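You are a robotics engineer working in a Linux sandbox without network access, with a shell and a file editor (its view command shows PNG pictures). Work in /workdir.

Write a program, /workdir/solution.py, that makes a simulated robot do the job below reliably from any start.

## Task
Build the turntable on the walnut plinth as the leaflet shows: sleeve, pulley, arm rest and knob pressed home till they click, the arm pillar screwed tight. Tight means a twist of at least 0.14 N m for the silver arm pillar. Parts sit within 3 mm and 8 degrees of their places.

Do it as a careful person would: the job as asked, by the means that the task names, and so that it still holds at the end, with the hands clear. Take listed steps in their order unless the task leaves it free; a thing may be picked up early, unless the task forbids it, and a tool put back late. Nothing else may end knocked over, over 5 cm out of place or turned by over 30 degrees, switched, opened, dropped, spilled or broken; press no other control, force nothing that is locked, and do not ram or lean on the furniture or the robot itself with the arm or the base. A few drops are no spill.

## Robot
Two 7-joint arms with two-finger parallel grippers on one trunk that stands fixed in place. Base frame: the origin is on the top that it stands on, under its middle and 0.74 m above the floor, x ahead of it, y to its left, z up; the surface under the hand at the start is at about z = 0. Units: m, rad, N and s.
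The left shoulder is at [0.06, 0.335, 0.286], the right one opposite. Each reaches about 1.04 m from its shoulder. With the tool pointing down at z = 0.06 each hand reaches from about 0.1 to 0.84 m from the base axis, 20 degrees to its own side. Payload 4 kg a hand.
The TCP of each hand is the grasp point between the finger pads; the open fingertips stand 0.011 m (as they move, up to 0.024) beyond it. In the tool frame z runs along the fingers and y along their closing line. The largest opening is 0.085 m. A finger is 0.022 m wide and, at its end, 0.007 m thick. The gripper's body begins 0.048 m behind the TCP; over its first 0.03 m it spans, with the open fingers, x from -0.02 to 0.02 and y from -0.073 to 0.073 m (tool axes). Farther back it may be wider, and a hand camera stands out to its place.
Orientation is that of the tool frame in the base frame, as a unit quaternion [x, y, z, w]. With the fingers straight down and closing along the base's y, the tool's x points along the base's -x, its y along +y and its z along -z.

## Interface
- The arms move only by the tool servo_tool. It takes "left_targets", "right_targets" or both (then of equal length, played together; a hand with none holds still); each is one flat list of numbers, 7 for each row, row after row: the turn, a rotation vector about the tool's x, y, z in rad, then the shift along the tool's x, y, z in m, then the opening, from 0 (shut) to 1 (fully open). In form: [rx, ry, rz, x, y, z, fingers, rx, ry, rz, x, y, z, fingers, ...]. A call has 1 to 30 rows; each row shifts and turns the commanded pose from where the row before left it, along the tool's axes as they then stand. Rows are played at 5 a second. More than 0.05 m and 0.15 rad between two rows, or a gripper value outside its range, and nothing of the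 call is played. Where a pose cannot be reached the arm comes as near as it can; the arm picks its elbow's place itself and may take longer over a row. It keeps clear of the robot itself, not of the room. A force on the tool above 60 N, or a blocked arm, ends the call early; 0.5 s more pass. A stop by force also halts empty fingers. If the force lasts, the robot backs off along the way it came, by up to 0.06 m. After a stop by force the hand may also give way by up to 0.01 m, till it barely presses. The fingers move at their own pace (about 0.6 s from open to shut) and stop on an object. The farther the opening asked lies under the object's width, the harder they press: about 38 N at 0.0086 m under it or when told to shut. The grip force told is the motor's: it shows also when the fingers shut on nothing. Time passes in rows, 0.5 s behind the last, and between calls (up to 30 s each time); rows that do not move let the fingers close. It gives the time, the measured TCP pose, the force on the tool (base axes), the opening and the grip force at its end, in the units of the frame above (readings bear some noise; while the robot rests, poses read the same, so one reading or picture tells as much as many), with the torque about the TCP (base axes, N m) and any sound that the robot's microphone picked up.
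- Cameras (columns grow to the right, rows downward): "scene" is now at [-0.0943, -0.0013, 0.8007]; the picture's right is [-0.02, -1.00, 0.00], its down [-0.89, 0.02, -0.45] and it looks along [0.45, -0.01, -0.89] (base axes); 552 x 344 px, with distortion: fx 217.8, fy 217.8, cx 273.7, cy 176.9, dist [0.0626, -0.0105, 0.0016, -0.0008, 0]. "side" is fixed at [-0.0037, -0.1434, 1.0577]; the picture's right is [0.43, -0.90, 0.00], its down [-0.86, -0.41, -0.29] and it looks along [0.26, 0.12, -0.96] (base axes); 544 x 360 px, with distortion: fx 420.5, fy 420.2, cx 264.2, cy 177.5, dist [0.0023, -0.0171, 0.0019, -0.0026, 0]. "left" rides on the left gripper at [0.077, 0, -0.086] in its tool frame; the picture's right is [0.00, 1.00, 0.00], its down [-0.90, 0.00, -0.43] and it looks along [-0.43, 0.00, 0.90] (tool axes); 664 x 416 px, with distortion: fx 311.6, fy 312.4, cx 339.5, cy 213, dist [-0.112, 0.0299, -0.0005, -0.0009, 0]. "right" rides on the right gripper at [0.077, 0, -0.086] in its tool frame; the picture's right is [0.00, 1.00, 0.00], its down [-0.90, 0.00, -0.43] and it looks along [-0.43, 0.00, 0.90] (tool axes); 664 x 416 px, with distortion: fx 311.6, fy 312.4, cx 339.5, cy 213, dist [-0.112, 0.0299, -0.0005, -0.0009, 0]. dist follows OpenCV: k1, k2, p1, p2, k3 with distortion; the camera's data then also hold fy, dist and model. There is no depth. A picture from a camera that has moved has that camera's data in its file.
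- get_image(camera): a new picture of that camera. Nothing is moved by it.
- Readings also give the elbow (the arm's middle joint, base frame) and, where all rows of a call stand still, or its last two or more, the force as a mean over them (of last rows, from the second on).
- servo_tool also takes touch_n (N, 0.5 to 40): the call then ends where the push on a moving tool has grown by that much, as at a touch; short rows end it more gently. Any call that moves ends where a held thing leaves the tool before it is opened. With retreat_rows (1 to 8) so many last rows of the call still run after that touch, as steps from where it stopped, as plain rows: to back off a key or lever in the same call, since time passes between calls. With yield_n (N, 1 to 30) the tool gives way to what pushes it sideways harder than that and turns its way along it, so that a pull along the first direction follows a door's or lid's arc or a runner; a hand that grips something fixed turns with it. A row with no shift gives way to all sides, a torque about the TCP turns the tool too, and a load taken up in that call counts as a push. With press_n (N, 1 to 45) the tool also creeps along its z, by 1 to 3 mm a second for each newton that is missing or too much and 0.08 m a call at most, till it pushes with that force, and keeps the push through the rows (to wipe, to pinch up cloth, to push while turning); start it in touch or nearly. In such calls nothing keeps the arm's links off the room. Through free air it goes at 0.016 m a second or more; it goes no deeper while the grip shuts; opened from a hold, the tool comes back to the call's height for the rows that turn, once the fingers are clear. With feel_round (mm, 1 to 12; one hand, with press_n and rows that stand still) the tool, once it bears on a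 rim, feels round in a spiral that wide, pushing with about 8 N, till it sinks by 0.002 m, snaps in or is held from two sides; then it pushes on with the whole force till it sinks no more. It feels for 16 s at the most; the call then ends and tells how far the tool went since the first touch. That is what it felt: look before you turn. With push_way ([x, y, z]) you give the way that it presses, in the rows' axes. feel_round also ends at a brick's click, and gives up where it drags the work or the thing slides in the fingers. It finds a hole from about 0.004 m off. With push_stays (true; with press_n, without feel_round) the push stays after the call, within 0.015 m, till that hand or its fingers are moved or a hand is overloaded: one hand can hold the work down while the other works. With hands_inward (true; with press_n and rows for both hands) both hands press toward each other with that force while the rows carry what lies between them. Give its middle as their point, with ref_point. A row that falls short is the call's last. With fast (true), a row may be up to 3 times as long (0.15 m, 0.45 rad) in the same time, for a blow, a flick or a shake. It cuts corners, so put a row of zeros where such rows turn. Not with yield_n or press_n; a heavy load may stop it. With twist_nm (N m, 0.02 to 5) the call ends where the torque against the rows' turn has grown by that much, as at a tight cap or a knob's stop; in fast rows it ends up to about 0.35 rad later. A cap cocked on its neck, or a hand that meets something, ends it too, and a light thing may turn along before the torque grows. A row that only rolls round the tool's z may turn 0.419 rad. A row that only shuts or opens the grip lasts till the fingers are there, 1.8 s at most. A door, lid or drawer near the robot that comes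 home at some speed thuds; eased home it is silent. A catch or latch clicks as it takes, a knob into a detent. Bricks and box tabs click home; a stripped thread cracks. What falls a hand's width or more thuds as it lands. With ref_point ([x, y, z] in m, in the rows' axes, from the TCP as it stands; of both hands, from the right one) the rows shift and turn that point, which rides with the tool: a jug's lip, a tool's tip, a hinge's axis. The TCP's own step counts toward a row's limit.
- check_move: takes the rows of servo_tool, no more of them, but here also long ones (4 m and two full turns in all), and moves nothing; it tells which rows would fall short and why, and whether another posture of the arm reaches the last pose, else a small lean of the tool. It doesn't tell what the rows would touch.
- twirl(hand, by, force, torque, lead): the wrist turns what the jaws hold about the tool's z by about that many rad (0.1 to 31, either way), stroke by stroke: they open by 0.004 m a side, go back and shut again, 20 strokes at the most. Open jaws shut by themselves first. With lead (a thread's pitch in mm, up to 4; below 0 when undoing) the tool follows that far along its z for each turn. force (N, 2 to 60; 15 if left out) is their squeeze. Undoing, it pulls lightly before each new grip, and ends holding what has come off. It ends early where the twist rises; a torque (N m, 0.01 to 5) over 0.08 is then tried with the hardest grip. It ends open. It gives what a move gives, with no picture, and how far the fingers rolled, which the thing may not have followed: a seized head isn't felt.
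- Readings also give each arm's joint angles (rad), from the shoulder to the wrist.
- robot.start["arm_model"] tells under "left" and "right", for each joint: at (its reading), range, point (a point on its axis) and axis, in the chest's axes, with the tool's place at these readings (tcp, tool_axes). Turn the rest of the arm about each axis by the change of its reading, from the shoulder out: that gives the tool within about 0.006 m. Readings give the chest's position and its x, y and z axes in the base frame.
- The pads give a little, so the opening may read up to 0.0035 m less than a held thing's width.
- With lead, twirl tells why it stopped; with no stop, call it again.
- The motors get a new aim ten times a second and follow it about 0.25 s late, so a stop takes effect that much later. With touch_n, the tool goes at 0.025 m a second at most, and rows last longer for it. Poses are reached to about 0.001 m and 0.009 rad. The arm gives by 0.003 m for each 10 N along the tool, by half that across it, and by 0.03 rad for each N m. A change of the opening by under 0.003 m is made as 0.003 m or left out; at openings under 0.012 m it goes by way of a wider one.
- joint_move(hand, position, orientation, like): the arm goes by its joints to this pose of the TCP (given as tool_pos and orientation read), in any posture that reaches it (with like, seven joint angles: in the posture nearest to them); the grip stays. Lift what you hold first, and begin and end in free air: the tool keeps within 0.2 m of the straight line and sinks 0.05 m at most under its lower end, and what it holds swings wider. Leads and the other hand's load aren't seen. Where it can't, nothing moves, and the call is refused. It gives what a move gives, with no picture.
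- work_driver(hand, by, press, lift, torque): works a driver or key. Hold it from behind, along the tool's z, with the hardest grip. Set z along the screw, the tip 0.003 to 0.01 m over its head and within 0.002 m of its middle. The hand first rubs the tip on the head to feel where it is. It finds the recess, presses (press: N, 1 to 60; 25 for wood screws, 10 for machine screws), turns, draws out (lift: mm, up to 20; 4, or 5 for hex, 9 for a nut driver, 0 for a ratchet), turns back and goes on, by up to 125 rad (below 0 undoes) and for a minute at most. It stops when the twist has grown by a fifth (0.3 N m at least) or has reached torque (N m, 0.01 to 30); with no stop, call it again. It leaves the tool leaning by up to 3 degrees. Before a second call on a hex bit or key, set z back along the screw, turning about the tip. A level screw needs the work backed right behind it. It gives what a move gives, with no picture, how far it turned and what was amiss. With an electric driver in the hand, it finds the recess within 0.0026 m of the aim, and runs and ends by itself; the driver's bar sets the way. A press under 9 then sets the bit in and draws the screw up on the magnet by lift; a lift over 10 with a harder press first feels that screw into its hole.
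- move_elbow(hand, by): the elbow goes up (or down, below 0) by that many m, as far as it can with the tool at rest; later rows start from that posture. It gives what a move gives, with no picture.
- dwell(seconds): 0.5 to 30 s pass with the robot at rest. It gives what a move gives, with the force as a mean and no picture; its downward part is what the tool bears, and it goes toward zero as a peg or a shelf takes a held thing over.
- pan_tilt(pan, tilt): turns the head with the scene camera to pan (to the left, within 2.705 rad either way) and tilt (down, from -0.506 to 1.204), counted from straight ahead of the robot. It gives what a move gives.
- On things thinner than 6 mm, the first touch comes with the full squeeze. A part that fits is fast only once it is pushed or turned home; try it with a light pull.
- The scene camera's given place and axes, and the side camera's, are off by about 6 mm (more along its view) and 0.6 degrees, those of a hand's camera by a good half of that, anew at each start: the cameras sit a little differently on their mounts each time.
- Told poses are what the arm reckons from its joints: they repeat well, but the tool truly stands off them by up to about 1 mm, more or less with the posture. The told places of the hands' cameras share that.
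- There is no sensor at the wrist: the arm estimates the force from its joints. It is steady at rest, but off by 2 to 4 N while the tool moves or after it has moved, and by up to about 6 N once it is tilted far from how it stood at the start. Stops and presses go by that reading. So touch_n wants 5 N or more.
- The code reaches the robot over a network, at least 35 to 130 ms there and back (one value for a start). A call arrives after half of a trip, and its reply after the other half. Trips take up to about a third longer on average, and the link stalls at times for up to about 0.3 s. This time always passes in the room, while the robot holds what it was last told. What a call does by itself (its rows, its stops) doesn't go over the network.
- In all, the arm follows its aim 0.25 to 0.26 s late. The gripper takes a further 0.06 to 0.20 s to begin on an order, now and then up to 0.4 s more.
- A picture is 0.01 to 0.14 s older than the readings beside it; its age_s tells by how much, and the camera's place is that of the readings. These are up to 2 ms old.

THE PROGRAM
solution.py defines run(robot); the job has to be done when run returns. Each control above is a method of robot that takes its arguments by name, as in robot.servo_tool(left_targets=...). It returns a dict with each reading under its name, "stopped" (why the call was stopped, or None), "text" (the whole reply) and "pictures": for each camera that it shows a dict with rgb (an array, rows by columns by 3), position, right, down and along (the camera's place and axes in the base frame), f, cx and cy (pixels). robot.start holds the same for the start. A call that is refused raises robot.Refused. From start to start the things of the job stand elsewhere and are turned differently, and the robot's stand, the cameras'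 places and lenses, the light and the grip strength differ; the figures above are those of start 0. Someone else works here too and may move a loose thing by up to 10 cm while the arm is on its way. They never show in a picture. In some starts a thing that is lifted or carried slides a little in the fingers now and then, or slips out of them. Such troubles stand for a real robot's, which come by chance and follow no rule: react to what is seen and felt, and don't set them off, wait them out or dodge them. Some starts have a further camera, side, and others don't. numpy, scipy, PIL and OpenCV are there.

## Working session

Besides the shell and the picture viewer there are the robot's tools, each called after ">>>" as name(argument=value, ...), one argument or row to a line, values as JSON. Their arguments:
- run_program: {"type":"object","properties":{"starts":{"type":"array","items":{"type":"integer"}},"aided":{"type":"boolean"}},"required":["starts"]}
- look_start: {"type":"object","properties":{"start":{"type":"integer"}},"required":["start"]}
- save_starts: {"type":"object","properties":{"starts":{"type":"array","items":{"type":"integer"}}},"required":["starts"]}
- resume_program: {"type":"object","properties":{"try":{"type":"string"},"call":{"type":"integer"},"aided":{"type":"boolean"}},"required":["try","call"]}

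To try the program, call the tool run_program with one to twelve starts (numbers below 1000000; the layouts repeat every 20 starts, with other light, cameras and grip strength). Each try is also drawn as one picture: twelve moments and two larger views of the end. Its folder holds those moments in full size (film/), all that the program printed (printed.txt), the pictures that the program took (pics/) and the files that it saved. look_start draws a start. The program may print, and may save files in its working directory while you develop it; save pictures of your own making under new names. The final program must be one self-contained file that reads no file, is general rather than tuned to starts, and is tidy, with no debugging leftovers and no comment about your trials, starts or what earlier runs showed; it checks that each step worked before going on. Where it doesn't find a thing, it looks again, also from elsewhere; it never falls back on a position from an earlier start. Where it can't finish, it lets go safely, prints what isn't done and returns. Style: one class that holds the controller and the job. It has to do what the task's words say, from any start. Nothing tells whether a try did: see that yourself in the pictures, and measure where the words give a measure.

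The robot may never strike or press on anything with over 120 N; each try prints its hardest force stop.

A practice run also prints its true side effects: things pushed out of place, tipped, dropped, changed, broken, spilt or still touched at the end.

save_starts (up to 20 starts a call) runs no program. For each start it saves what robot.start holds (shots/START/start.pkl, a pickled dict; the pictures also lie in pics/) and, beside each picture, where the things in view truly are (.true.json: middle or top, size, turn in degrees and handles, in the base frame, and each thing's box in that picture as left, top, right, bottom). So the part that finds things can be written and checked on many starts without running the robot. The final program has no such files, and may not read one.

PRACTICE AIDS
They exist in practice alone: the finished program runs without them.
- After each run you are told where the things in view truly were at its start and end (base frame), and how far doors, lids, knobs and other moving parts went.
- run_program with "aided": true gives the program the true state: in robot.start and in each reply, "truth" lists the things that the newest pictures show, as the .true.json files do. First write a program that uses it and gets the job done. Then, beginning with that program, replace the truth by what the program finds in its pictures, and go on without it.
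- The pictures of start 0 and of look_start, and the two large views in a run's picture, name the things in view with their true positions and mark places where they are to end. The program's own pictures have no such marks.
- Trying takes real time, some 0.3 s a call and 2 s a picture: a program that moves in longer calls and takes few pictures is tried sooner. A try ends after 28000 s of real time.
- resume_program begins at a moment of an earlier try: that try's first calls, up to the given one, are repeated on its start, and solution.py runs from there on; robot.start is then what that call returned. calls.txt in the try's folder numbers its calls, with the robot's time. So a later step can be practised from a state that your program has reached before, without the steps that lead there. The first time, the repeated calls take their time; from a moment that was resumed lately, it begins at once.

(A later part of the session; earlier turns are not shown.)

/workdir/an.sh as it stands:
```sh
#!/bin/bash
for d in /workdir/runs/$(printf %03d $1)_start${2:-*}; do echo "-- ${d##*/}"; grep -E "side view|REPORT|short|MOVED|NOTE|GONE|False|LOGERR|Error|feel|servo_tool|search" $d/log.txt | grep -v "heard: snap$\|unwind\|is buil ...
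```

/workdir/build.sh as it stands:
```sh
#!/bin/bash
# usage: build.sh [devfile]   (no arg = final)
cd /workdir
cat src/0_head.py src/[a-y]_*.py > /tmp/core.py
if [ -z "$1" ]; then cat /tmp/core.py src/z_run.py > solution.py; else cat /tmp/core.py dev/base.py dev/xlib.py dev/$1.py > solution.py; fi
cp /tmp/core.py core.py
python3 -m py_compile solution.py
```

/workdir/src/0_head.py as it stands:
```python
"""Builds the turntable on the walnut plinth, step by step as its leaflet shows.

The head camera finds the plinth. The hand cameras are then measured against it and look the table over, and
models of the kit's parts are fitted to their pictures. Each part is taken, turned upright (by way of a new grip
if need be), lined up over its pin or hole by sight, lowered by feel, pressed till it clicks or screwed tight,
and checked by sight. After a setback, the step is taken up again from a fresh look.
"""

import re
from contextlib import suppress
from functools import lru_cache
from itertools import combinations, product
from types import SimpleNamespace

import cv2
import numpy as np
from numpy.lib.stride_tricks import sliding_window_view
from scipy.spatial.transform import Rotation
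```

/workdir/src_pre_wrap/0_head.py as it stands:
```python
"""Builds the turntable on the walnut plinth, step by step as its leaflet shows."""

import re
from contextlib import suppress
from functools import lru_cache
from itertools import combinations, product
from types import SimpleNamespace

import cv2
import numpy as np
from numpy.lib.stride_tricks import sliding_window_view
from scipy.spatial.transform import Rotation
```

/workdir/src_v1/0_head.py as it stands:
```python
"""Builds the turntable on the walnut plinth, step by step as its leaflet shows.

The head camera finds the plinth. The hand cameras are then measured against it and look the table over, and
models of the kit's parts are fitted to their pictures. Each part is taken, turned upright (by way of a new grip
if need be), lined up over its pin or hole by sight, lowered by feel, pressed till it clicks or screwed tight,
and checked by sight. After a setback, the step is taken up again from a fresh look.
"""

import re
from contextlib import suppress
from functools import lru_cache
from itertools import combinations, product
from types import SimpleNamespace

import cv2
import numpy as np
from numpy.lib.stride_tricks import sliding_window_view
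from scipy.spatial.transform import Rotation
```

>>> run_program(
  starts=[122,136,138,139,126,137],
)

```text
start 122: the program ran to its end; ended at 1011 s after 707 calls; force stops 0; side effects: none; picture: runs/039_start122/film.png
truly, at the start (base frame, m): walnut plinth middle [0.347, 0.23, 0.042], turned -90.0 degrees; rubber idler wheel middle [0.212, -0.107, 0.015], turned -16.0 degrees; brass counterweight middle [0.217, 0.045, 0.015], turned 160.0 degrees; yellow singles adapter middle [0.107, -0.243, 0.005], turned -23.0 degrees; black record weight middle [0.538, -0.052, 0.014], turned 115.0 degrees; cream drive hub middle [0.501, -0.141, 0.037], turned 171.0 degrees; spoked platter middle [0.335, 0.53, 0.022], turned -90.0 degrees; tonearm middle [0.349, 0.035, 0.033], turned -90.0 degrees; brass bearing sleeve middle [0.233, -0.071, 0.021], turned -42.0 degrees; brass motor pulley middle [0.203, -0.163, 0.017], turned 61.0 degrees; black arm rest middle [0.171, -0.152, 0.008], turned -168.0 degrees; teal speed knob middle [0.05, 0.09, 0.009], turned 166.0 degrees; silver arm pillar middle [0.3, -0.09, 0.033], turned -90.0 degrees; turntable leaflet middle [0.59, 0.219, 0.133], turned -90.0 degrees; filament printer power switch middle [0.802, 0.502, 0.105], slid to 0.0 (shut 0.0, open 0.014); filament printer start key middle [0.806, 0.535, 0.105], slid to -0.0 (shut 0.0, open 0.003)
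truly, at the end (base frame, m): walnut plinth middle [0.347, 0.23, 0.042], turned -90.0 degrees; rubber idler wheel middle [0.382, 0.293, 0.068], turned 43.0 degrees; brass counterweight middle [0.434, 0.118, 0.098], turned -140.0 degrees; yellow singles adapter middle [0.356, 0.257, 0.095], turned -9.0 degrees; black record weight middle [0.356, 0.257, 0.114], turned 151.0 degrees; cream drive hub middle [0.355, 0.257, 0.077], turned -145.0 degrees; spoked platter middle [0.356, 0.257, 0.085], turned -90.0 degrees; tonearm middle [0.349, 0.118, 0.097], turned -90.0 degrees; brass bearing sleeve middle [0.355, 0.257, 0.049], turned -121.0 degrees; brass motor pulley middle [0.398, 0.314, 0.062], turned 163.0 degrees; black arm rest middle [0.317, 0.118, 0.07], turned -90.0 degrees; teal speed knob middle [0.267, 0.35, 0.06], turned 62.0 degrees; silver arm pillar middle [0.405, 0.118, 0.075], turned -60.0 degrees; yellow t-shirt middle [0.384, -0.3, 0.035], its own corners (two of the hem, then the upper outer ends) [[0.303, -0.295, 0.002], [0.379, -0.277, 0.001], [0.4, -0.398, 0.001], [0.323, -0.227, 0.003]], the middle of its top edge [0.476, -0.353, 0.002], 17% lying open; green shorts middle [0.364, 0.764, 0.033], its own corners (two of the hem, then the upper outer ends) [[0.354, 0.718, 0.001], [0.484, 0.727, 0.001], [0.483, 0.832, 0.006], [0.334, 0.857, 0.002]], the middle of its top edge [0.44, 0.784, 0.001], 18% lying open
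truly, parts that move: filament printer power switch slides from 0 (shut) to 14 (open) mm: 0 at the start, 0 to 0 on the way, 0 at the end; filament printer start key slides from 0 (shut) to 3 (open) mm: -0 at the start, -0 to -0 on the way, -0 at the end
Setback: the rest does not go in.
Setback: the platter slipped out of the fingers.
The turntable is built.

start 136: the program ran to its end; ended at 1082 s after 689 calls; force stops 0; side effects: none; picture: runs/039_start136/film.png
truly, at the start (base frame, m): walnut plinth middle [0.347, -0.27, 0.042], turned -90.0 degrees; rubber idler wheel middle [0.191, -0.731, 0.006], turned -131.0 degrees; brass counterweight middle [0.344, -0.526, 0.015], turned -148.0 degrees; yellow singles adapter middle [0.029, -0.555, 0.005], turned 97.0 degrees; black record weight middle [0.442, -0.653, 0.023], turned 88.0 degrees; cream drive hub middle [0.466, -0.545, 0.038], turned -33.0 degrees; spoked platter middle [0.335, 0.03, 0.022], turned -90.0 degrees; tonearm middle [0.349, -0.465, 0.033], turned -90.0 degrees; brass bearing sleeve middle [0.131, -0.237, 0.014], turned -177.0 degrees; brass motor pulley middle [0.51, -0.566, 0.008], turned 32.0 degrees; black arm rest middle [0.232, -0.584, 0.017], turned -89.0 degrees; teal speed knob middle [0.051, -0.435, 0.009], turned -65.0 degrees; silver arm pillar middle [0.3, -0.59, 0.033], turned -90.0 degrees; turntable leaflet middle [0.599, -0.287, 0.133], turned -87.0 degrees; yellow t-shirt middle [0.384, -0.8, 0.035], its own corners (two of the hem, then the upper outer ends) [[0.303, -0.795, 0.002], [0.379, -0.777, 0.001], [0.4, -0.898, 0.001], [0.323, -0.727, 0.003]], the middle of its top edge [0.476, -0.853, 0.002], 17% lying open; filament printer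 power switch middle [0.802, 0.002, 0.105], slid to 0.0 (shut 0.0, open 0.014)
truly, at the end (base frame, m): walnut plinth middle [0.347, -0.27, 0.042], turned -90.0 degrees; rubber idler wheel middle [0.382, -0.208, 0.068], turned -41.0 degrees; brass counterweight middle [0.433, -0.382, 0.098], turned -119.0 degrees; yellow singles adapter middle [0.356, -0.243, 0.095], turned -142.0 degrees; black record weight middle [0.356, -0.243, 0.114], turned 148.0 degrees; cream drive hub middle [0.356, -0.243, 0.077], turned 44.0 degrees; spoked platter middle [0.356, -0.243, 0.085], turned -90.0 degrees; tonearm middle [0.349, -0.382, 0.097], turned -90.0 degrees; brass motor pulley middle [0.398, -0.186, 0.062], turned -16.0 degrees; black arm rest middle [0.317, -0.382, 0.07], turned 90.0 degrees; teal speed knob middle [0.267, -0.15, 0.06], turned 70.0 degrees; silver arm pillar middle [0.405, -0.382, 0.075], turned -45.0 degrees; green shorts middle [0.364, 0.264, 0.033], its own corners (two of the hem, then the upper outer ends) [[0.354, 0.218, 0.001], [0.484, 0.227, 0.001], [0.483, 0.332, 0.006], [0.334, 0.357, 0.002]], the middle of its top edge [0.44, 0.284, 0.001], 18% lying open
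truly, parts that move: filament printer power switch slides from 0 (shut) to 14 (open) mm: 0 at the start, 0 to 0 on the way, 0 at the end; filament printer start key slides from 0 (shut) to 3 (open) mm: -0 at the start, -0 to -0 on the way, -0 at the end; filament printer bed slides from 0 (shut) to 130 (open) mm: 0 at the start, 0 to 0 on the way, 0 at the end
Setback: the right hand finds no way with the pulley.
The turntable is built.

start 138: the program ran to its end; ended at 972 s after 593 calls; force stops 0; side effects: none; picture: runs/039_start138/film.png
truly, at the start (base frame, m): walnut plinth middle [0.347, 0.13, 0.042], turned -90.0 degrees; rubber idler wheel middle [0.192, -0.352, 0.006], turned -77.0 degrees; brass counterweight middle [0.204, 0.006, 0.015], turned -26.0 degrees; yellow singles adapter middle [0.471, -0.095, 0.014], turned 58.0 degrees; black record weight middle [0.291, -0.274, 0.023], turned 161.0 degrees; cream drive hub middle [0.503, -0.211, 0.037], turned -173.0 degrees; spoked platter middle [0.335, 0.43, 0.022], turned -90.0 degrees; tonearm middle [0.349, -0.065, 0.033], turned -90.0 degrees; brass bearing sleeve middle [0.17, -0.048, 0.014], turned 83.0 degrees; brass motor pulley middle [0.386, -0.212, 0.017], turned 1.0 degrees; black arm rest middle [0.158, -0.257, 0.008], turned 12.0 degrees; teal speed knob middle [0.106, -0.082, 0.009], turned 144.0 degrees; silver arm pillar middle [0.3, -0.19, 0.033], turned -90.0 degrees; turntable leaflet middle [0.616, 0.114, 0.133], turned -90.0 degrees; yellow t-shirt middle [0.384, -0.4, 0.035], its own corners (two of the hem, then the upper outer ends) [[0.303, -0.395, 0.002], [0.379, -0.377, 0.001], [0.4, -0.498, 0.001], [0.323, -0.327, 0.003]], the middle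 of its top edge [0.476, -0.453, 0.002], 17% lying open; turntable project board middle [0.335, 0.13, 0.017], turned -90.0 degrees
truly, at the end (base frame, m): walnut plinth middle [0.347, 0.13, 0.042], turned -90.0 degrees; rubber idler wheel middle [0.382, 0.192, 0.068], turned -46.0 degrees; brass counterweight middle [0.434, 0.017, 0.098], turned 5.0 degrees; yellow singles adapter middle [0.356, 0.156, 0.095], turned 74.0 degrees; black record weight middle [0.356, 0.157, 0.114], turned -154.0 degrees; cream drive hub middle [0.355, 0.157, 0.077], turned -159.0 degrees; spoked platter middle [0.355, 0.157, 0.085], turned -90.0 degrees; tonearm middle [0.349, 0.018, 0.097], turned -91.0 degrees; brass bearing sleeve middle [0.355, 0.157, 0.049], turned 128.0 degrees; brass motor pulley middle [0.398, 0.214, 0.062], turned -176.0 degrees; black arm rest middle [0.317, 0.018, 0.07], turned -91.0 degrees; teal speed knob middle [0.267, 0.25, 0.06], turned -141.0 degrees; silver arm pillar middle [0.405, 0.018, 0.075], turned -61.0 degrees; yellow t-shirt middle [0.384, -0.4, 0.035], its own corners (two of the hem, then the upper outer ends) [[0.303, -0.395, 0.002], [0.379, -0.377, 0.001], [0.4, -0.498, 0.001], [0.323, -0.327, 0.003]], the middle of its top edge [0.476, -0.453, 0.002], 17% lying open; green shorts middle [0.364, 0.664, 0.033], its own corners (two of the hem, then the upper outer ends) [[0.354, 0.618, 0.001], [0.484, 0.627, 0.001], [0.483, 0.732, 0.006], [0.334, 0.757, 0.002]], the middle of its top edge [0.44, 0.684, 0.001], 18% lying open
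truly, parts that move: filament printer start key slides from 0 (shut) to 3 (open) mm: -0 at the start, -0 to -0 on the way, -0 at the end; filament printer bed slides from 0 (shut) to 130 (open) mm: 0 at the start, 0 to 0 on the way, 0 at the end
The turntable is built.

start 139: the program ran to its end; ended at 961 s after 633 calls; force stops 0; side effects: none; picture: runs/039_start139/film.png
truly, at the start (base frame, m): walnut plinth middle [0.347, 0.13, 0.042], turned -90.0 degrees; rubber idler wheel middle [0.489, -0.26, 0.011], turned 114.0 degrees; brass counterweight middle [0.095, -0.044, 0.006], turned 84.0 degrees; yellow singles adapter middle [0.348, -0.273, 0.014], turned -18.0 degrees; black record weight middle [0.085, -0.237, 0.014], turned 141.0 degrees; cream drive hub middle [0.523, -0.137, 0.023], turned -142.0 degrees; spoked platter middle [0.335, 0.43, 0.022], turned -90.0 degrees; tonearm middle [0.349, -0.065, 0.033], turned -90.0 degrees; brass bearing sleeve middle [0.205, -0.071, 0.023], turned 165.0 degrees; brass motor pulley middle [0.489, -0.012, 0.008], turned 47.0 degrees; black arm rest middle [0.238, -0.311, 0.01], turned -23.0 degrees; teal speed knob middle [0.21, 0.018, 0.018], turned -178.0 degrees; silver arm pillar middle [0.3, -0.19, 0.033], turned -90.0 degrees; turntable leaflet middle [0.61, 0.13, 0.133], turned -90.0 degrees; turntable project board middle [0.335, 0.13, 0.017], turned -90.0 degrees; yellow t-shirt middle [0.384, -0.4, 0.035], its own corners (two of the hem, then the upper outer ends) [[0.303, -0.395, 0.002], [0.379, -0.377, 0.001], [0.4, -0.498, 0.001], [0.323, -0.327, 0.003]], the middle of its top edge [0.476, -0.453, 0.002], 17% lying open
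truly, at the end (base frame, m): walnut plinth middle [0.347, 0.13, 0.042], turned -90.0 degrees; rubber idler wheel middle [0.382, 0.193, 0.068], turned -18.0 degrees; brass counterweight middle [0.435, 0.019, 0.098], turned 145.0 degrees; yellow singles adapter middle [0.355, 0.157, 0.095], turned 14.0 degrees; black record weight middle [0.355, 0.157, 0.114], turned 158.0 degrees; cream drive hub middle [0.355, 0.157, 0.077], turned -51.0 degrees; spoked platter middle [0.355, 0.157, 0.085], turned -90.0 degrees; tonearm middle [0.35, 0.018, 0.097], turned -89.0 degrees; brass bearing sleeve middle [0.355, 0.157, 0.049], turned -155.0 degrees; brass motor pulley middle [0.398, 0.214, 0.062], turned -174.0 degrees; black arm rest middle [0.317, 0.018, 0.07], turned 90.0 degrees; teal speed knob middle [0.267, 0.25, 0.06], turned -179.0 degrees; silver arm pillar middle [0.405, 0.018, 0.075], turned -61.0 degrees; yellow t-shirt middle [0.384, -0.4, 0.035], its own corners (two of the hem, then the upper outer ends) [[0.303, -0.395, 0.002], [0.379, -0.377, 0.001], [0.4, -0.498, 0.001], [0.323, -0.327, 0.003]], the middle of its top edge [0.476, -0.453, 0.002], 17% lying open; green shorts middle [0.364, 0.664, 0.033], its own corners (two of the hem, then the upper outer ends) [[0.354, 0.618, 0.001], [0.484, 0.627, 0.001], [0.483, 0.732, 0.006], [0.334, 0.757, 0.002]], the middle of its top edge [0.44, 0.684, 0.001], 18% lying open
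truly, parts that move: filament printer bed slides from 0 (shut) to 130 (open) mm: 0 at the start, 0 to 0 on the way, 0 at the end; filament printer start key slides from 0 (shut) to 3 (open) mm: -0 at the start, -0 to -0 on the way, -0 at the end; filament printer power switch slides from 0 (shut) to 14 (open) mm: 0 at the start, 0 to 0 on the way, 0 at the end
The turntable is built.

start 126: the program ran to its end; ended at 939 s after 624 calls; force stops 0; side effects: none; picture: runs/039_start126/film.png
truly, at the start (base frame, m): walnut plinth middle [0.347, 0.13, 0.042], turned -90.0 degrees; rubber idler wheel middle [0.311, -0.242, 0.015], turned 89.0 degrees; brass counterweight middle [0.058, -0.076, 0.006], turned 139.0 degrees; yellow singles adapter middle [0.373, -0.266, 0.014], turned -4.0 degrees; black record weight middle [0.225, -0.195, 0.023], turned 41.0 degrees; cream drive hub middle [0.484, -0.191, 0.037], turned 113.0 degrees; spoked platter middle [0.335, 0.43, 0.022], turned -90.0 degrees; tonearm middle [0.349, -0.065, 0.033], turned -90.0 degrees; brass bearing sleeve middle [0.382, -0.12, 0.023], turned -43.0 degrees; brass motor pulley middle [0.47, -0.106, 0.017], turned -9.0 degrees; black arm rest middle [0.169, -0.239, 0.008], turned 118.0 degrees; teal speed knob middle [0.179, -0.003, 0.009], turned -22.0 degrees; silver arm pillar middle [0.3, -0.19, 0.033], turned -90.0 degrees; turntable leaflet middle [0.607, 0.146, 0.133], turned -91.0 degrees; yellow t-shirt middle [0.384, -0.4, 0.035], its own corners (two of the hem, then the upper outer ends) [[0.303, -0.395, 0.002], [0.379, -0.377, 0.001], [0.4, -0.498, 0.001], [0.323, -0.327, 0.003]], the middle of its top edge [0.476, -0.453, 0.002], 17% lying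 open; turntable project board middle [0.335, 0.13, 0.017], turned -90.0 degrees
truly, at the end (base frame, m): walnut plinth middle [0.347, 0.13, 0.042], turned -90.0 degrees; rubber idler wheel middle [0.382, 0.192, 0.068], turned 163.0 degrees; brass counterweight middle [0.433, 0.018, 0.098], turned -176.0 degrees; yellow singles adapter middle [0.355, 0.157, 0.095], turned 26.0 degrees; black record weight middle [0.355, 0.156, 0.114], turned 84.0 degrees; cream drive hub middle [0.355, 0.157, 0.077], turned 128.0 degrees; spoked platter middle [0.355, 0.157, 0.085], turned -90.0 degrees; tonearm middle [0.348, 0.019, 0.097], turned -91.0 degrees; brass bearing sleeve middle [0.355, 0.157, 0.049], turned -12.0 degrees; brass motor pulley middle [0.398, 0.214, 0.062], turned -31.0 degrees; black arm rest middle [0.317, 0.018, 0.07], turned 90.0 degrees; teal speed knob middle [0.267, 0.25, 0.06], turned -22.0 degrees; silver arm pillar middle [0.405, 0.018, 0.075], turned -60.0 degrees; yellow t-shirt middle [0.384, -0.4, 0.035], its own corners (two of the hem, then the upper outer ends) [[0.303, -0.395, 0.002], [0.379, -0.377, 0.001], [0.4, -0.498, 0.001], [0.323, -0.327, 0.003]], the middle of its top edge [0.476, -0.453, 0.002], 17% lying open; green shorts middle [0.364, 0.664, 0.033], its own corners (two of the hem, then the upper outer ends) [[0.354, 0.618, 0.001], [0.484, 0.627, 0.001], [0.483, 0.732, 0.006], [0.334, 0.757, 0.002]], the middle of its top edge [0.44, 0.684, 0.001], 18% lying open
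truly, parts that move: filament printer bed slides from 0 (shut) to 130 (open) mm: 0 at the start, 0 to 0 on the way, 0 at the end; filament printer start key slides from 0 (shut) to 3 (open) mm: -0 at the start, -0 to -0 on the way, -0 at the end; filament printer power switch slides from 0 (shut) to 14 (open) mm: 0 at the start, 0 to 0 on the way, 0 at the end
Setback: the left hand finds no way with the pulley.
Setback: the platter slipped out of the fingers.
The turntable is built.

start 137: the program ran to its end; ended at 950 s after 564 calls; force stops 0; side effects: none; picture: runs/039_start137/film.png
truly, at the start (base frame, m): walnut plinth middle [0.347, 0.03, 0.042], turned -90.0 degrees; rubber idler wheel middle [0.394, -0.351, 0.015], turned 10.0 degrees; brass counterweight middle [0.124, -0.128, 0.006], turned 92.0 degrees; yellow singles adapter middle [0.496, -0.384, 0.005], turned 96.0 degrees; black record weight middle [0.117, -0.415, 0.014], turned -89.0 degrees; cream drive hub middle [0.501, -0.281, 0.037], turned 119.0 degrees; spoked platter middle [0.335, 0.33, 0.022], turned -90.0 degrees; tonearm middle [0.349, -0.165, 0.033], turned -90.0 degrees; brass bearing sleeve middle [0.181, -0.211, 0.014], turned 85.0 degrees; brass motor pulley middle [0.4, -0.405, 0.012], turned 9.0 degrees; black arm rest middle [0.361, -0.292, 0.017], turned -50.0 degrees; teal speed knob middle [0.208, -0.154, 0.018], turned 149.0 degrees; silver arm pillar middle [0.3, -0.29, 0.033], turned -90.0 degrees; yellow t-shirt middle [0.384, -0.5, 0.035], its own corners (two of the hem, then the upper outer ends) [[0.303, -0.495, 0.002], [0.379, -0.477, 0.001], [0.4, -0.598, 0.001], [0.323, -0.427, 0.003]], the middle of its top edge [0.476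, -0.553, 0.002], 17% lying open; turntable leaflet middle [0.607, 0.02, 0.133], turned -87.0 degrees; turntable project board middle [0.335, 0.03, 0.017], turned -90.0 degrees
truly, at the end (base frame, m): walnut plinth middle [0.347, 0.03, 0.042], turned -90.0 degrees; rubber idler wheel middle [0.382, 0.092, 0.068], turned 70.0 degrees; brass counterweight middle [0.434, -0.083, 0.098], turned 121.0 degrees; yellow singles adapter middle [0.355, 0.057, 0.095], turned 155.0 degrees; black record weight middle [0.355, 0.057, 0.114], turned 151.0 degrees; cream drive hub middle [0.355, 0.057, 0.077], turned 162.0 degrees; spoked platter middle [0.356, 0.057, 0.085], turned -90.0 degrees; tonearm middle [0.349, -0.082, 0.097], turned -91.0 degrees; brass bearing sleeve middle [0.355, 0.057, 0.049], turned 116.0 degrees; brass motor pulley middle [0.398, 0.114, 0.062], turned 11.0 degrees; black arm rest middle [0.317, -0.082, 0.07], turned 90.0 degrees; teal speed knob middle [0.267, 0.15, 0.06], turned 180.0 degrees; silver arm pillar middle [0.405, -0.082, 0.075], turned -72.0 degrees; green shorts middle [0.364, 0.564, 0.033], its own corners (two of the hem, then the upper outer ends) [[0.354, 0.518, 0.001], [0.484, 0.527, 0.001], [0.483, 0.632, 0.006], [0.334, 0.657, 0.002]], the middle of its top edge [0.44, 0.584, 0.001], 18% lying open; yellow t-shirt middle [0.384, -0.5, 0.035], its own corners (two of the hem, then the upper outer ends) [[0.303, -0.495, 0.002], [0.379, -0.477, 0.001], [0.4, -0.598, 0.001], [0.323, -0.427, 0.003]], the middle of its top edge [0.476, -0.553, 0.002], 17% lying open
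truly, parts that move: filament printer bed slides from 0 (shut) to 130 (open) mm: 0 at the start, 0 to 0 on the way, 0 at the end; filament printer power switch slides from 0 (shut) to 14 (open) mm: 0 at the start, 0 to 0 on the way, 0 at the end; filament printer start key slides from 0 (shut) to 3 (open) mm: -0 at the start, -0 to -0 on the way, -0 at the end
The turntable is built.
```

```bash
cd /workdir && cp final_v1.py solution.py; W=260 ./an.sh 39 | cut -c1-260; grep -h NEAR runs/039_*/log.txt | cut -c1-200 | head -30; grep -c NEAR runs/039_*/log.txt
```

```text
-- 039_start122
[v29] side view True
[v50] there adapter False 0.16 
[v50] there rest False 0.0 
[v52] servo_tool l [34.8 63.3 61.8] F [0.9, -0.2, -0.4] w 0.0359 the left tool went since the first touch: [-0.0005, 0.0005, -0.0114] | stopped in (left hand): it sank and bears again, or is held from two sides
[v62] there counterweight False 0.02 
[v65] side view True
[v75] side view True
[v75] servo_tool r [-26.3 -115.2 49.9] F [2.2, -3.2, 9.2] w 0.0155 the right tool went since the first touch: [0.0035, -0.002, -0.0021]
[v75] REPORT Setback: the rest does not go in.
[v79] side view True
[v87] NOTE servo_tool stopped in (left hand): the held thing left the tool
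[v87] REPORT Setback: the platter slipped out of the fingers.
[v89] search ['platter']
[v100] side view True
[v104] there weight False 0.18 
-- 039_start126
[v27] there hub False -0.18 
[v30] side view True
[v30] REPORT Setback: the left hand finds no way with the pulley.
[v53] there tonearm False 0.07 
[v53] there rest False 0.12 
[v53] there pillar False 0.09 
[v81] NOTE servo_tool stopped in (left hand): the held thing left the tool
[v81] REPORT Setback: the platter slipped out of the fingers.
[v83] search ['platter']
-- 039_start136
[v28] there hub False 0.11 
[v32] there hub False 0.21 
[v33] short right hand would fall short: (row 1: joint 6 at its end (1 is at the shoulder); short by 0.039 m and 0.0 rad; another posture of the arm reaches the las
[v33] short right hand would fall short: (row 1: joint 6 at its end (1 is at the shoulder); short by 0.039 m and 0.0 rad; another posture of the arm reaches the 
[v33] short right hand would fall short: (row 1: joint 6 at its end (1 is at the shoulder); short by 0.039 m and 0.0 rad; another posture of the arm reaches the las
[v33] short right hand would fall short: (row 1: joint 6 at its end (1 is at the shoulder); short by 0.039 m and 0.0 rad; another posture of the arm
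[v33] short right hand would fall short: (row 1: joint 6 at its end (1 is at the shoulder); short by 0.039 m and 0.0 rad; another posture of the arm reaches the last p
[v33] short right hand would fall short: (row 1: joint 6 at its end (1 is at the shoulder); short by 0.079 m and
[v33] REPORT Setback: the right hand finds no way with the pulley.
[v33] short right hand would fall short: (row 1: joint 6 at its end (1 is at the shoulder); short by 0.038 m and 0.0 rad; another posture of the arm reaches the last pose)
[v36] side view False
[v51] side view False
[v67] there counterweight False 0.12 
[v102] side view True
[v108] side view False
-- 039_start137
[v29] inspect pulley 0.09 GONE
[v33] servo_tool l [51. 83.3 52.1] F [-0.5, 0.6, 0.5] w 0.0157 the left tool went since the first touch: [0.0, -0.001, -0.0127] | stopped in (left hand): it sank and bears again, or is held from two sides
[v38] there rest False -0.13 
[v45] there rest False -0.14 
[v51] there rest False -0.15 
[v51] there rest False -0.12 
[v51] search ['rest']
[v74] servo_tool l [-30.2 -112.1 41.1] F [-0.7, -1.4, 2.6] w 0.0161 the left tool went since the first touch: [-0.001, 0.0017, -0.011] | stopped in (left hand): it sank and bears again, or is held from two sides
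-- 039_start138
[v22] short left hand would fall short: (row 20: joint 6 at its end (1 is at the shoulder); short by 0.021 m and 0.017 rad; another posture of the arm reaches the last pose)
[v22] short left hand would fall short: (row 19: joint 6 at its end (1 is at the shoulder); short by 0.009 m and 0.017 rad; another posture of the arm reaches the last pos
[v27] inspect pillar 0.05 GONE
[v29] there pillar False 0.06 
[v54] there weight False 0.15 
[v54] there counterweight False -0.02 
[v54] there rest False 0.06 
[v63] side view True
[v68] there weight False 0.18 
[v73] servo_tool r [-30.7 -110.8 41.7] F [-3.3, -2.6, 1.0] w 0.0157 the right tool went since the first touch: [0.0002, 0.0, -0.0101] | stopped in (right hand): it sank and bears again, or is held from two sides
[v83] side view True
-- 039_start139
[v37] there pillar False 0.14 
[v68] side view True
[v79] side view True
runs/039_start122/log.txt:0
runs/039_start126/log.txt:0
runs/039_start136/log.txt:0
runs/039_start137/log.txt:0
runs/039_start138/log.txt:0
runs/039_start139/log.txt:0
```

```bash
cd /workdir && grep -v "finds\|there" runs/039_start126/log.txt | sed -n '/STEP pulley/,/DONE pulley/p' | cut -c1-200; echo; grep -v "finds\|there\|short" runs/039_start136/log.txt | sed -n '/STEP pulley/,/DONE pulley/p' | cut -c1-200; sed -n '/def carry_to/,/^    def put_down/p' src/g_hands.py; sed -n '/def fetch/,/def fasten/p;/def recover/,/def report/p' src/i_job.py
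```

```text
[96 131s v25] == STEP pulley
[103 170s v27] inspect pulley 1.32 
[105 173s v27] plan pulley 6 l7.6/21>-70 [-5.  -0.  25.2] 32
[109 177s v28] gripped l [ 124.4 -225.3   16.8] F [0.7, -0.5, -0.3] w 0.0157 
[115 186s v29] drift [-0.1  0.3 -0.4] 0.8
[120 193s v30] side view True
[120 193s v30] drift [-1.   0.4  0. ] 0.91
[123 199s v30] inhand [-1.   0.8 -1.1] [-0.1 -5.3  0.1] 0.68 
[131 206s v32] plinth [-0.92  0.45  0.  ] 
[134 213s v32] lower33.8/5 l [-19.  -64.4  59.1] F [1.1, 0.4, 1.6] w 0.0157 stopped in row 12 (left hand): touch
[136 216s v32] put l [-33.9 -79.3 131.6] F [0.5, -0.3, -1.3] w 0.0265 
[143 222s v34] inspect pulley 1.05 
[146 228s v34] plan pulley 7 l5.8/45>45 [-0.4 -0.  26.9] 32
[152 233s v35] gripped l [-18.8 -64.8  58.8] F [-0.8, 1.1, 1.2] w 0.0159 
[157 241s v36] drift [0.3 0.5 0.4] 0.75
[157 241s v36] inhand [0.3 0.4 0. ] [-0.1  0.   0. ] 0.42 
[160 245s v36] lower21.6/6 l [51.2 84.7 52.8] F [0.6, 1.4, 2.2] w 0.0159 stopped in row 8 (left hand): touch
[161 245s v37] upright pulley 0.99 0.42 
[165 250s v37] pressed 18 maxF 17.7 
[171 260s v37] plan pulley 6 l1.1/0>-0 [ 0.   0.  34.7] 0
[172 260s v38] drift [-0.2 -0.5  0.1] 0.69
[176 264s v38] lower18.0/6 l [51.8 82.7 96.5] F [0.7, -0.3, 1.0] w 0.0 stopped in row 6 (left hand): touch
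[177 265s v38] lower7.2/8 l [51.4 82.9 96.5] F [0.9, -0.1, 0.3] w 0.0 stopped in row 3 (left hand): touch
[177 265s v38] proud pulley 0.2
[180 269s v38] NOTE servo_tool heard: snap
[181 270s v38] pressed 50 maxF 27.1 heard: snap
[185 273s v39] drift [-0.6 -0.2  0.1] 0.73
[185 273s v39] verify pulley [51.  84.2 51.3] 
[185 273s v39] == DONE pulley 

[112 175s v28] == STEP pulley
[133 240s v32] inspect pulley 0.52 
[135 243s v32] plan pulley 3 r7.4/38>-52 [ 0.  0. 27.] 20
[141 249s v33] gripped r [ 157.6 -288.2    7.7] F [0.5, -0.7, -1.2] w 0.016 
[143 250s v33] unwind False [-0.78  1.24 -0.35  0.74 -0.03  1.76 -0.41] [-0.78  1.24 -0.35  0.74 -0.03  1.76 -0.41]
[144 250s v33] unwind False [-0.78  1.24 -0.35  0.74 -0.03  1.76 -0.41] [-0.78  1.24 -0.35  0.74 -0.03  1.76 -0.41]
[145 250s v33] unwind False [-0.78  1.24 -0.35  0.74 -0.03  1.76 -0.41] [-0.78  1.24 -0.35  0.74 -0.03  1.76 -0.41]
[146 250s v33] unwind False [-0.78  1.24 -0.35  0.74 -0.03  1.76 -0.41] [-0.78  1.24 -0.35  0.74 -0.03  1.76 -0.41]
[147 250s v33] unwind False [-0.78  1.24 -0.35  0.74 -0.03  1.76 -0.41] [-0.78  1.24 -0.35  0.74 -0.03  1.76 -0.41]
[148 250s v33] unwind False [-0.78  1.24 -0.35  0.74 -0.03  1.76 -0.41] [-0.78  1.24 -0.35  0.74 -0.03  1.76 -0.41]
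[150 253s v33] unwind False [-0.78  1.18 -0.35  0.72 -0.05  1.84 -0.43] [-0.78  1.18 -0.35  0.72 -0.05  1.84 -0.43]
[158 262s v35] plinth [-0.34 -0.03  0.  ] 
[161 266s v36] drift [-0.2  0.4  0.1] 0.75
[161 266s v36] side view False
[161 266s v36] inhand [-0.2  0.2  0.1] [-0.1 -0.5 -0.1] 0.43 
[163 269s v36] lower20.5/6 r [51.2 83.9 53.7] F [-4.2, 0.2, 1.6] w 0.016 stopped in row 7 (right hand): touch
[164 270s v36] lower7.5/8 r [51.2 84.1 53.6] F [-4.0, 0.8, 1.9] w 0.016 stopped in row 3 (right hand): touch
[165 271s v36] lower7.4/8 r [51.2 84.2 53.6] F [-3.5, 0.8, 1.3] w 0.016 stopped in row 3 (right hand): touch
[166 273s v36] lower7.4/10 r [51.  84.5 53.5] F [-2.9, 0.2, 1.6] w 0.0156 stopped in row 3 (right hand): touch
[167 274s v36] lower7.3/12 r [50.9 84.5 53.3] F [-3.3, -0.2, 1.7] w 0.0156 stopped in row 3 (right hand): touch
[168 274s v37] upright pulley 1.11 0.43 
[172 279s v37] pressed 18 maxF 17.2 
[176 284s v37] plan pulley 6 r1.1/0>-0 [ 0.   0.  34.7] 0
[177 284s v38] drift [ 0.1 -0.5 -0. ] 0.62
[180 288s v38] lower19.3/6 r [51.3 83.  97.4] F [-1.9, -0.1, -0.8] w 0.0 stopped in row 6 (right hand): touch
[181 289s v38] lower8.2/8 r [51.6 83.2 97.4] F [-2.4, 0.1, -2.0] w 0.0 stopped in row 3 (right hand): touch
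[181 289s v38] proud pulley 1.2
[184 293s v38] NOTE servo_tool heard: snap
[185 294s v38] pressed 50 maxF 23.1 heard: snap
[189 297s v39] drift [-0.3 -0.7  0. ] 0.75
[189 297s v39] verify pulley [51.  84.1 51.2] 
[189 297s v39] == DONE pulley 
    def carry_to(self, hand, drops, height):
        """Bring the held part to that high over the first of the tool's poses that the arm gets to."""
        for drop in drops[:8]:
            if self.travel(hand, shifted(drop, height * EZ), [drop]):
                if not self.holding(hand):
                    raise Setback(f"the {self.load[hand].name} is gone from the fingers")
                return drop
        raise Setback(f"the {hand} hand finds no way with the {self.load[hand].name}")

    def put_down(self, hand, drops):
    def fetch(self, name):
        """Take a part so that it can be fitted, if need be after putting it down elsewhere or otherwise."""
        straight = STEPS[name].fastening == "thread"
        for _ in range(5):
            starts, goal = self.takings(name, self.where[name]), self.grips(name, self.seat(name))
            direct = self.reach_for(name, self.carries(starts, goal, 3, straight))
            plan = direct or self.reach_for(name, self.detours(name, starts, goal, straight))
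            if not plan and distance(self.clutter, self.middle(name)) < 0.04:
                self.dent_shirt(0.008)
                continue
            if not plan:
                break
            self.grip(name, plan)
            self.rise(plan.hand, 0.04)
            if direct:
                return plan
            self.put_down(plan.hand, self.drops(plan.hand, [plan.end]) or [plan.drop])
            self.locate(name)
        raise Setback(f"no hand can bring the {name} to its place")

    def bring(self, name):
        """Carry a part to the plinth and set it on its pin or in its hole."""
        hand, fastening = self.carrier(), STEPS[name].fastening
        if hand:
            drops = self.drops(hand, [self.seat(name)])
        else:
            plan = self.fetch(name)
            hand, drops = plan.hand, [plan.drop] + self.drops(plan.hand, [self.seat(name)])
        self.load[hand].tries += 1
        home = self.line_up(hand, drops)
        self.sounds = ""
        self.insert(hand, home, 0.003 if name == "rest" else 0)
        if name not in self.doubted and self.upright_share(hand) < 0.45:
            self.doubted.add(name)
            raise Setback(f"the {name} has tipped in the fingers")
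        if fastening == "thread":
            self.screw(hand)
        else:
            if fastening == "click" and name != "rest":
                self.press(hand, 18)
            self.let_go(hand)

    def fasten(self, name):
    def recover(self):
        """After a setback, get the hands clear and the plinth measured; a part that will not go in is put down."""
        for hand in HANDS:
            self.aim[hand] = self.pose(hand)
            load = self.load[hand]
            if load and not self.holding(hand):
                self.last_seen[load.name], self.load[hand] = self.held(hand), None
                self.jaws[hand] = self.opening(hand) if self.opening(hand) < load.width else load.width + 0.008
            if hand not in self.parked:
                self.rise(hand, 0.05 * (self.pose(hand)[2, 3] < 0.16))
        if self.calibrated:
            self.check_plinth()
        hand = self.carrier()
        if hand and (self.load[hand].tries > 1 or not self.drops(hand, [self.seat(self.load[hand].name)])):
            self.put_away(hand)

    def put_away(self, hand):
        """Set the held part down where it came from or on a free spot."""
        name = self.load[hand].name
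        self.put_down(hand, self.drops(hand, [self.last_seen[name], *self.stops(name, self.free_spots(name, 2))]))

    def fit(self, name):
        """One step of the leaflet."""
        if not self.carrier():
            self.locate(name)
        if self.carrier() or not self.on_seat(name, self.where[name]):
            self.bring(name)
        self.fasten(name)
        self.verify(name)
        self.fitted.append(name)

    def persist(self, task, *arguments):
        """Do a task, and take it up again, a few times, after a setback or a fit that had nothing to work on."""
        self.sounds, self.clutter, trouble = "", self.shirt, None
        for _ in range(8):
            try:
                if trouble:
                    self.recover()
                return task(*arguments)
            except (Setback, ValueError) as setback:
                trouble = setback
                self.report(f"Setback: {trouble}.")
        raise Setback(trouble)

    def report(self, text):
```

```bash
cd /workdir && ./build.sh && cp solution.py final_v2.py && diff final_v1.py final_v2.py; awk 'length>120' solution.py | wc -l; grep -n "open(\|pickle\|truth\|import " solution.py
```

```text
321c321,322
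<                 block((-200, 450), (800, 1100), (0, 600)), block((-90, 160), (430, 685), (0, 110))]
---
>                 block((-200, 450), (800, 1100), (0, 600)), block((-90, 160), (430, 685), (0, 110)),
>                 block((-1050, -465), (-1400, -790), (0, 1200))]
898,899c899,901
<         """Whether the servo has rolled the upper arm over, which leaves the shoulder little way to turn."""
<         return abs(self.joints(hand)[0]) > 2.3 or abs(self.joints(hand)[2]) > 1.55
---
>         """Whether the servo has rolled the upper arm over or tipped it back, so that the elbow swings wide."""
>         swing, tip, roll = self.joints(hand)[:3]
>         return abs(swing) > 2.3 or tip < -0.6 or abs(roll) > 1.55
919a922,940
>     def arm_gaps(self, hand):
>         """The gaps between the arm's spheres and the things round it: as it stands, and with its elbow up."""
>         postures = np.array([self.joints(hand), self.postures(hand, self.pose(hand)[None])[0][0]])
>         return clearance(self.obstacles(), *self.arm_spheres(hand, postures), 0.3)
> 
>     def follow(self, hand, path):
>         """Go along the path in stages, short ones near things, and raise the elbow where it strays toward them."""
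>         while path:
>             gaps, planned = self.arm_gaps(hand)
>             if (gaps < np.minimum(0.1, planned - 0.05)).any():
>                 with suppress(Setback):
>                     self.call("move_elbow", hand=hand, by=0.3)
>                 self.aim[hand] = self.pose(hand)
>             count = int(max(3, gaps.min() / 0.02))
>             stopped = self.glide(hand, path[:count])
>             if stopped:
>                 raise Setback(f"the {hand} hand was held up ({stopped})")
>             path = path[count:]
> 
934,936c955
<             stopped = self.glide(hand, path)
<             if stopped:
<                 raise Setback(f"the {hand} hand was held up ({stopped})")
---
>             self.follow(hand, path)
0
9:import re
10:from contextlib import suppress
11:from functools import lru_cache
12:from itertools import combinations, product
13:from types import SimpleNamespace
15:import cv2
16:import numpy as np
17:from numpy.lib.stride_tricks import sliding_window_view
18:from scipy.spatial.transform import Rotation
```

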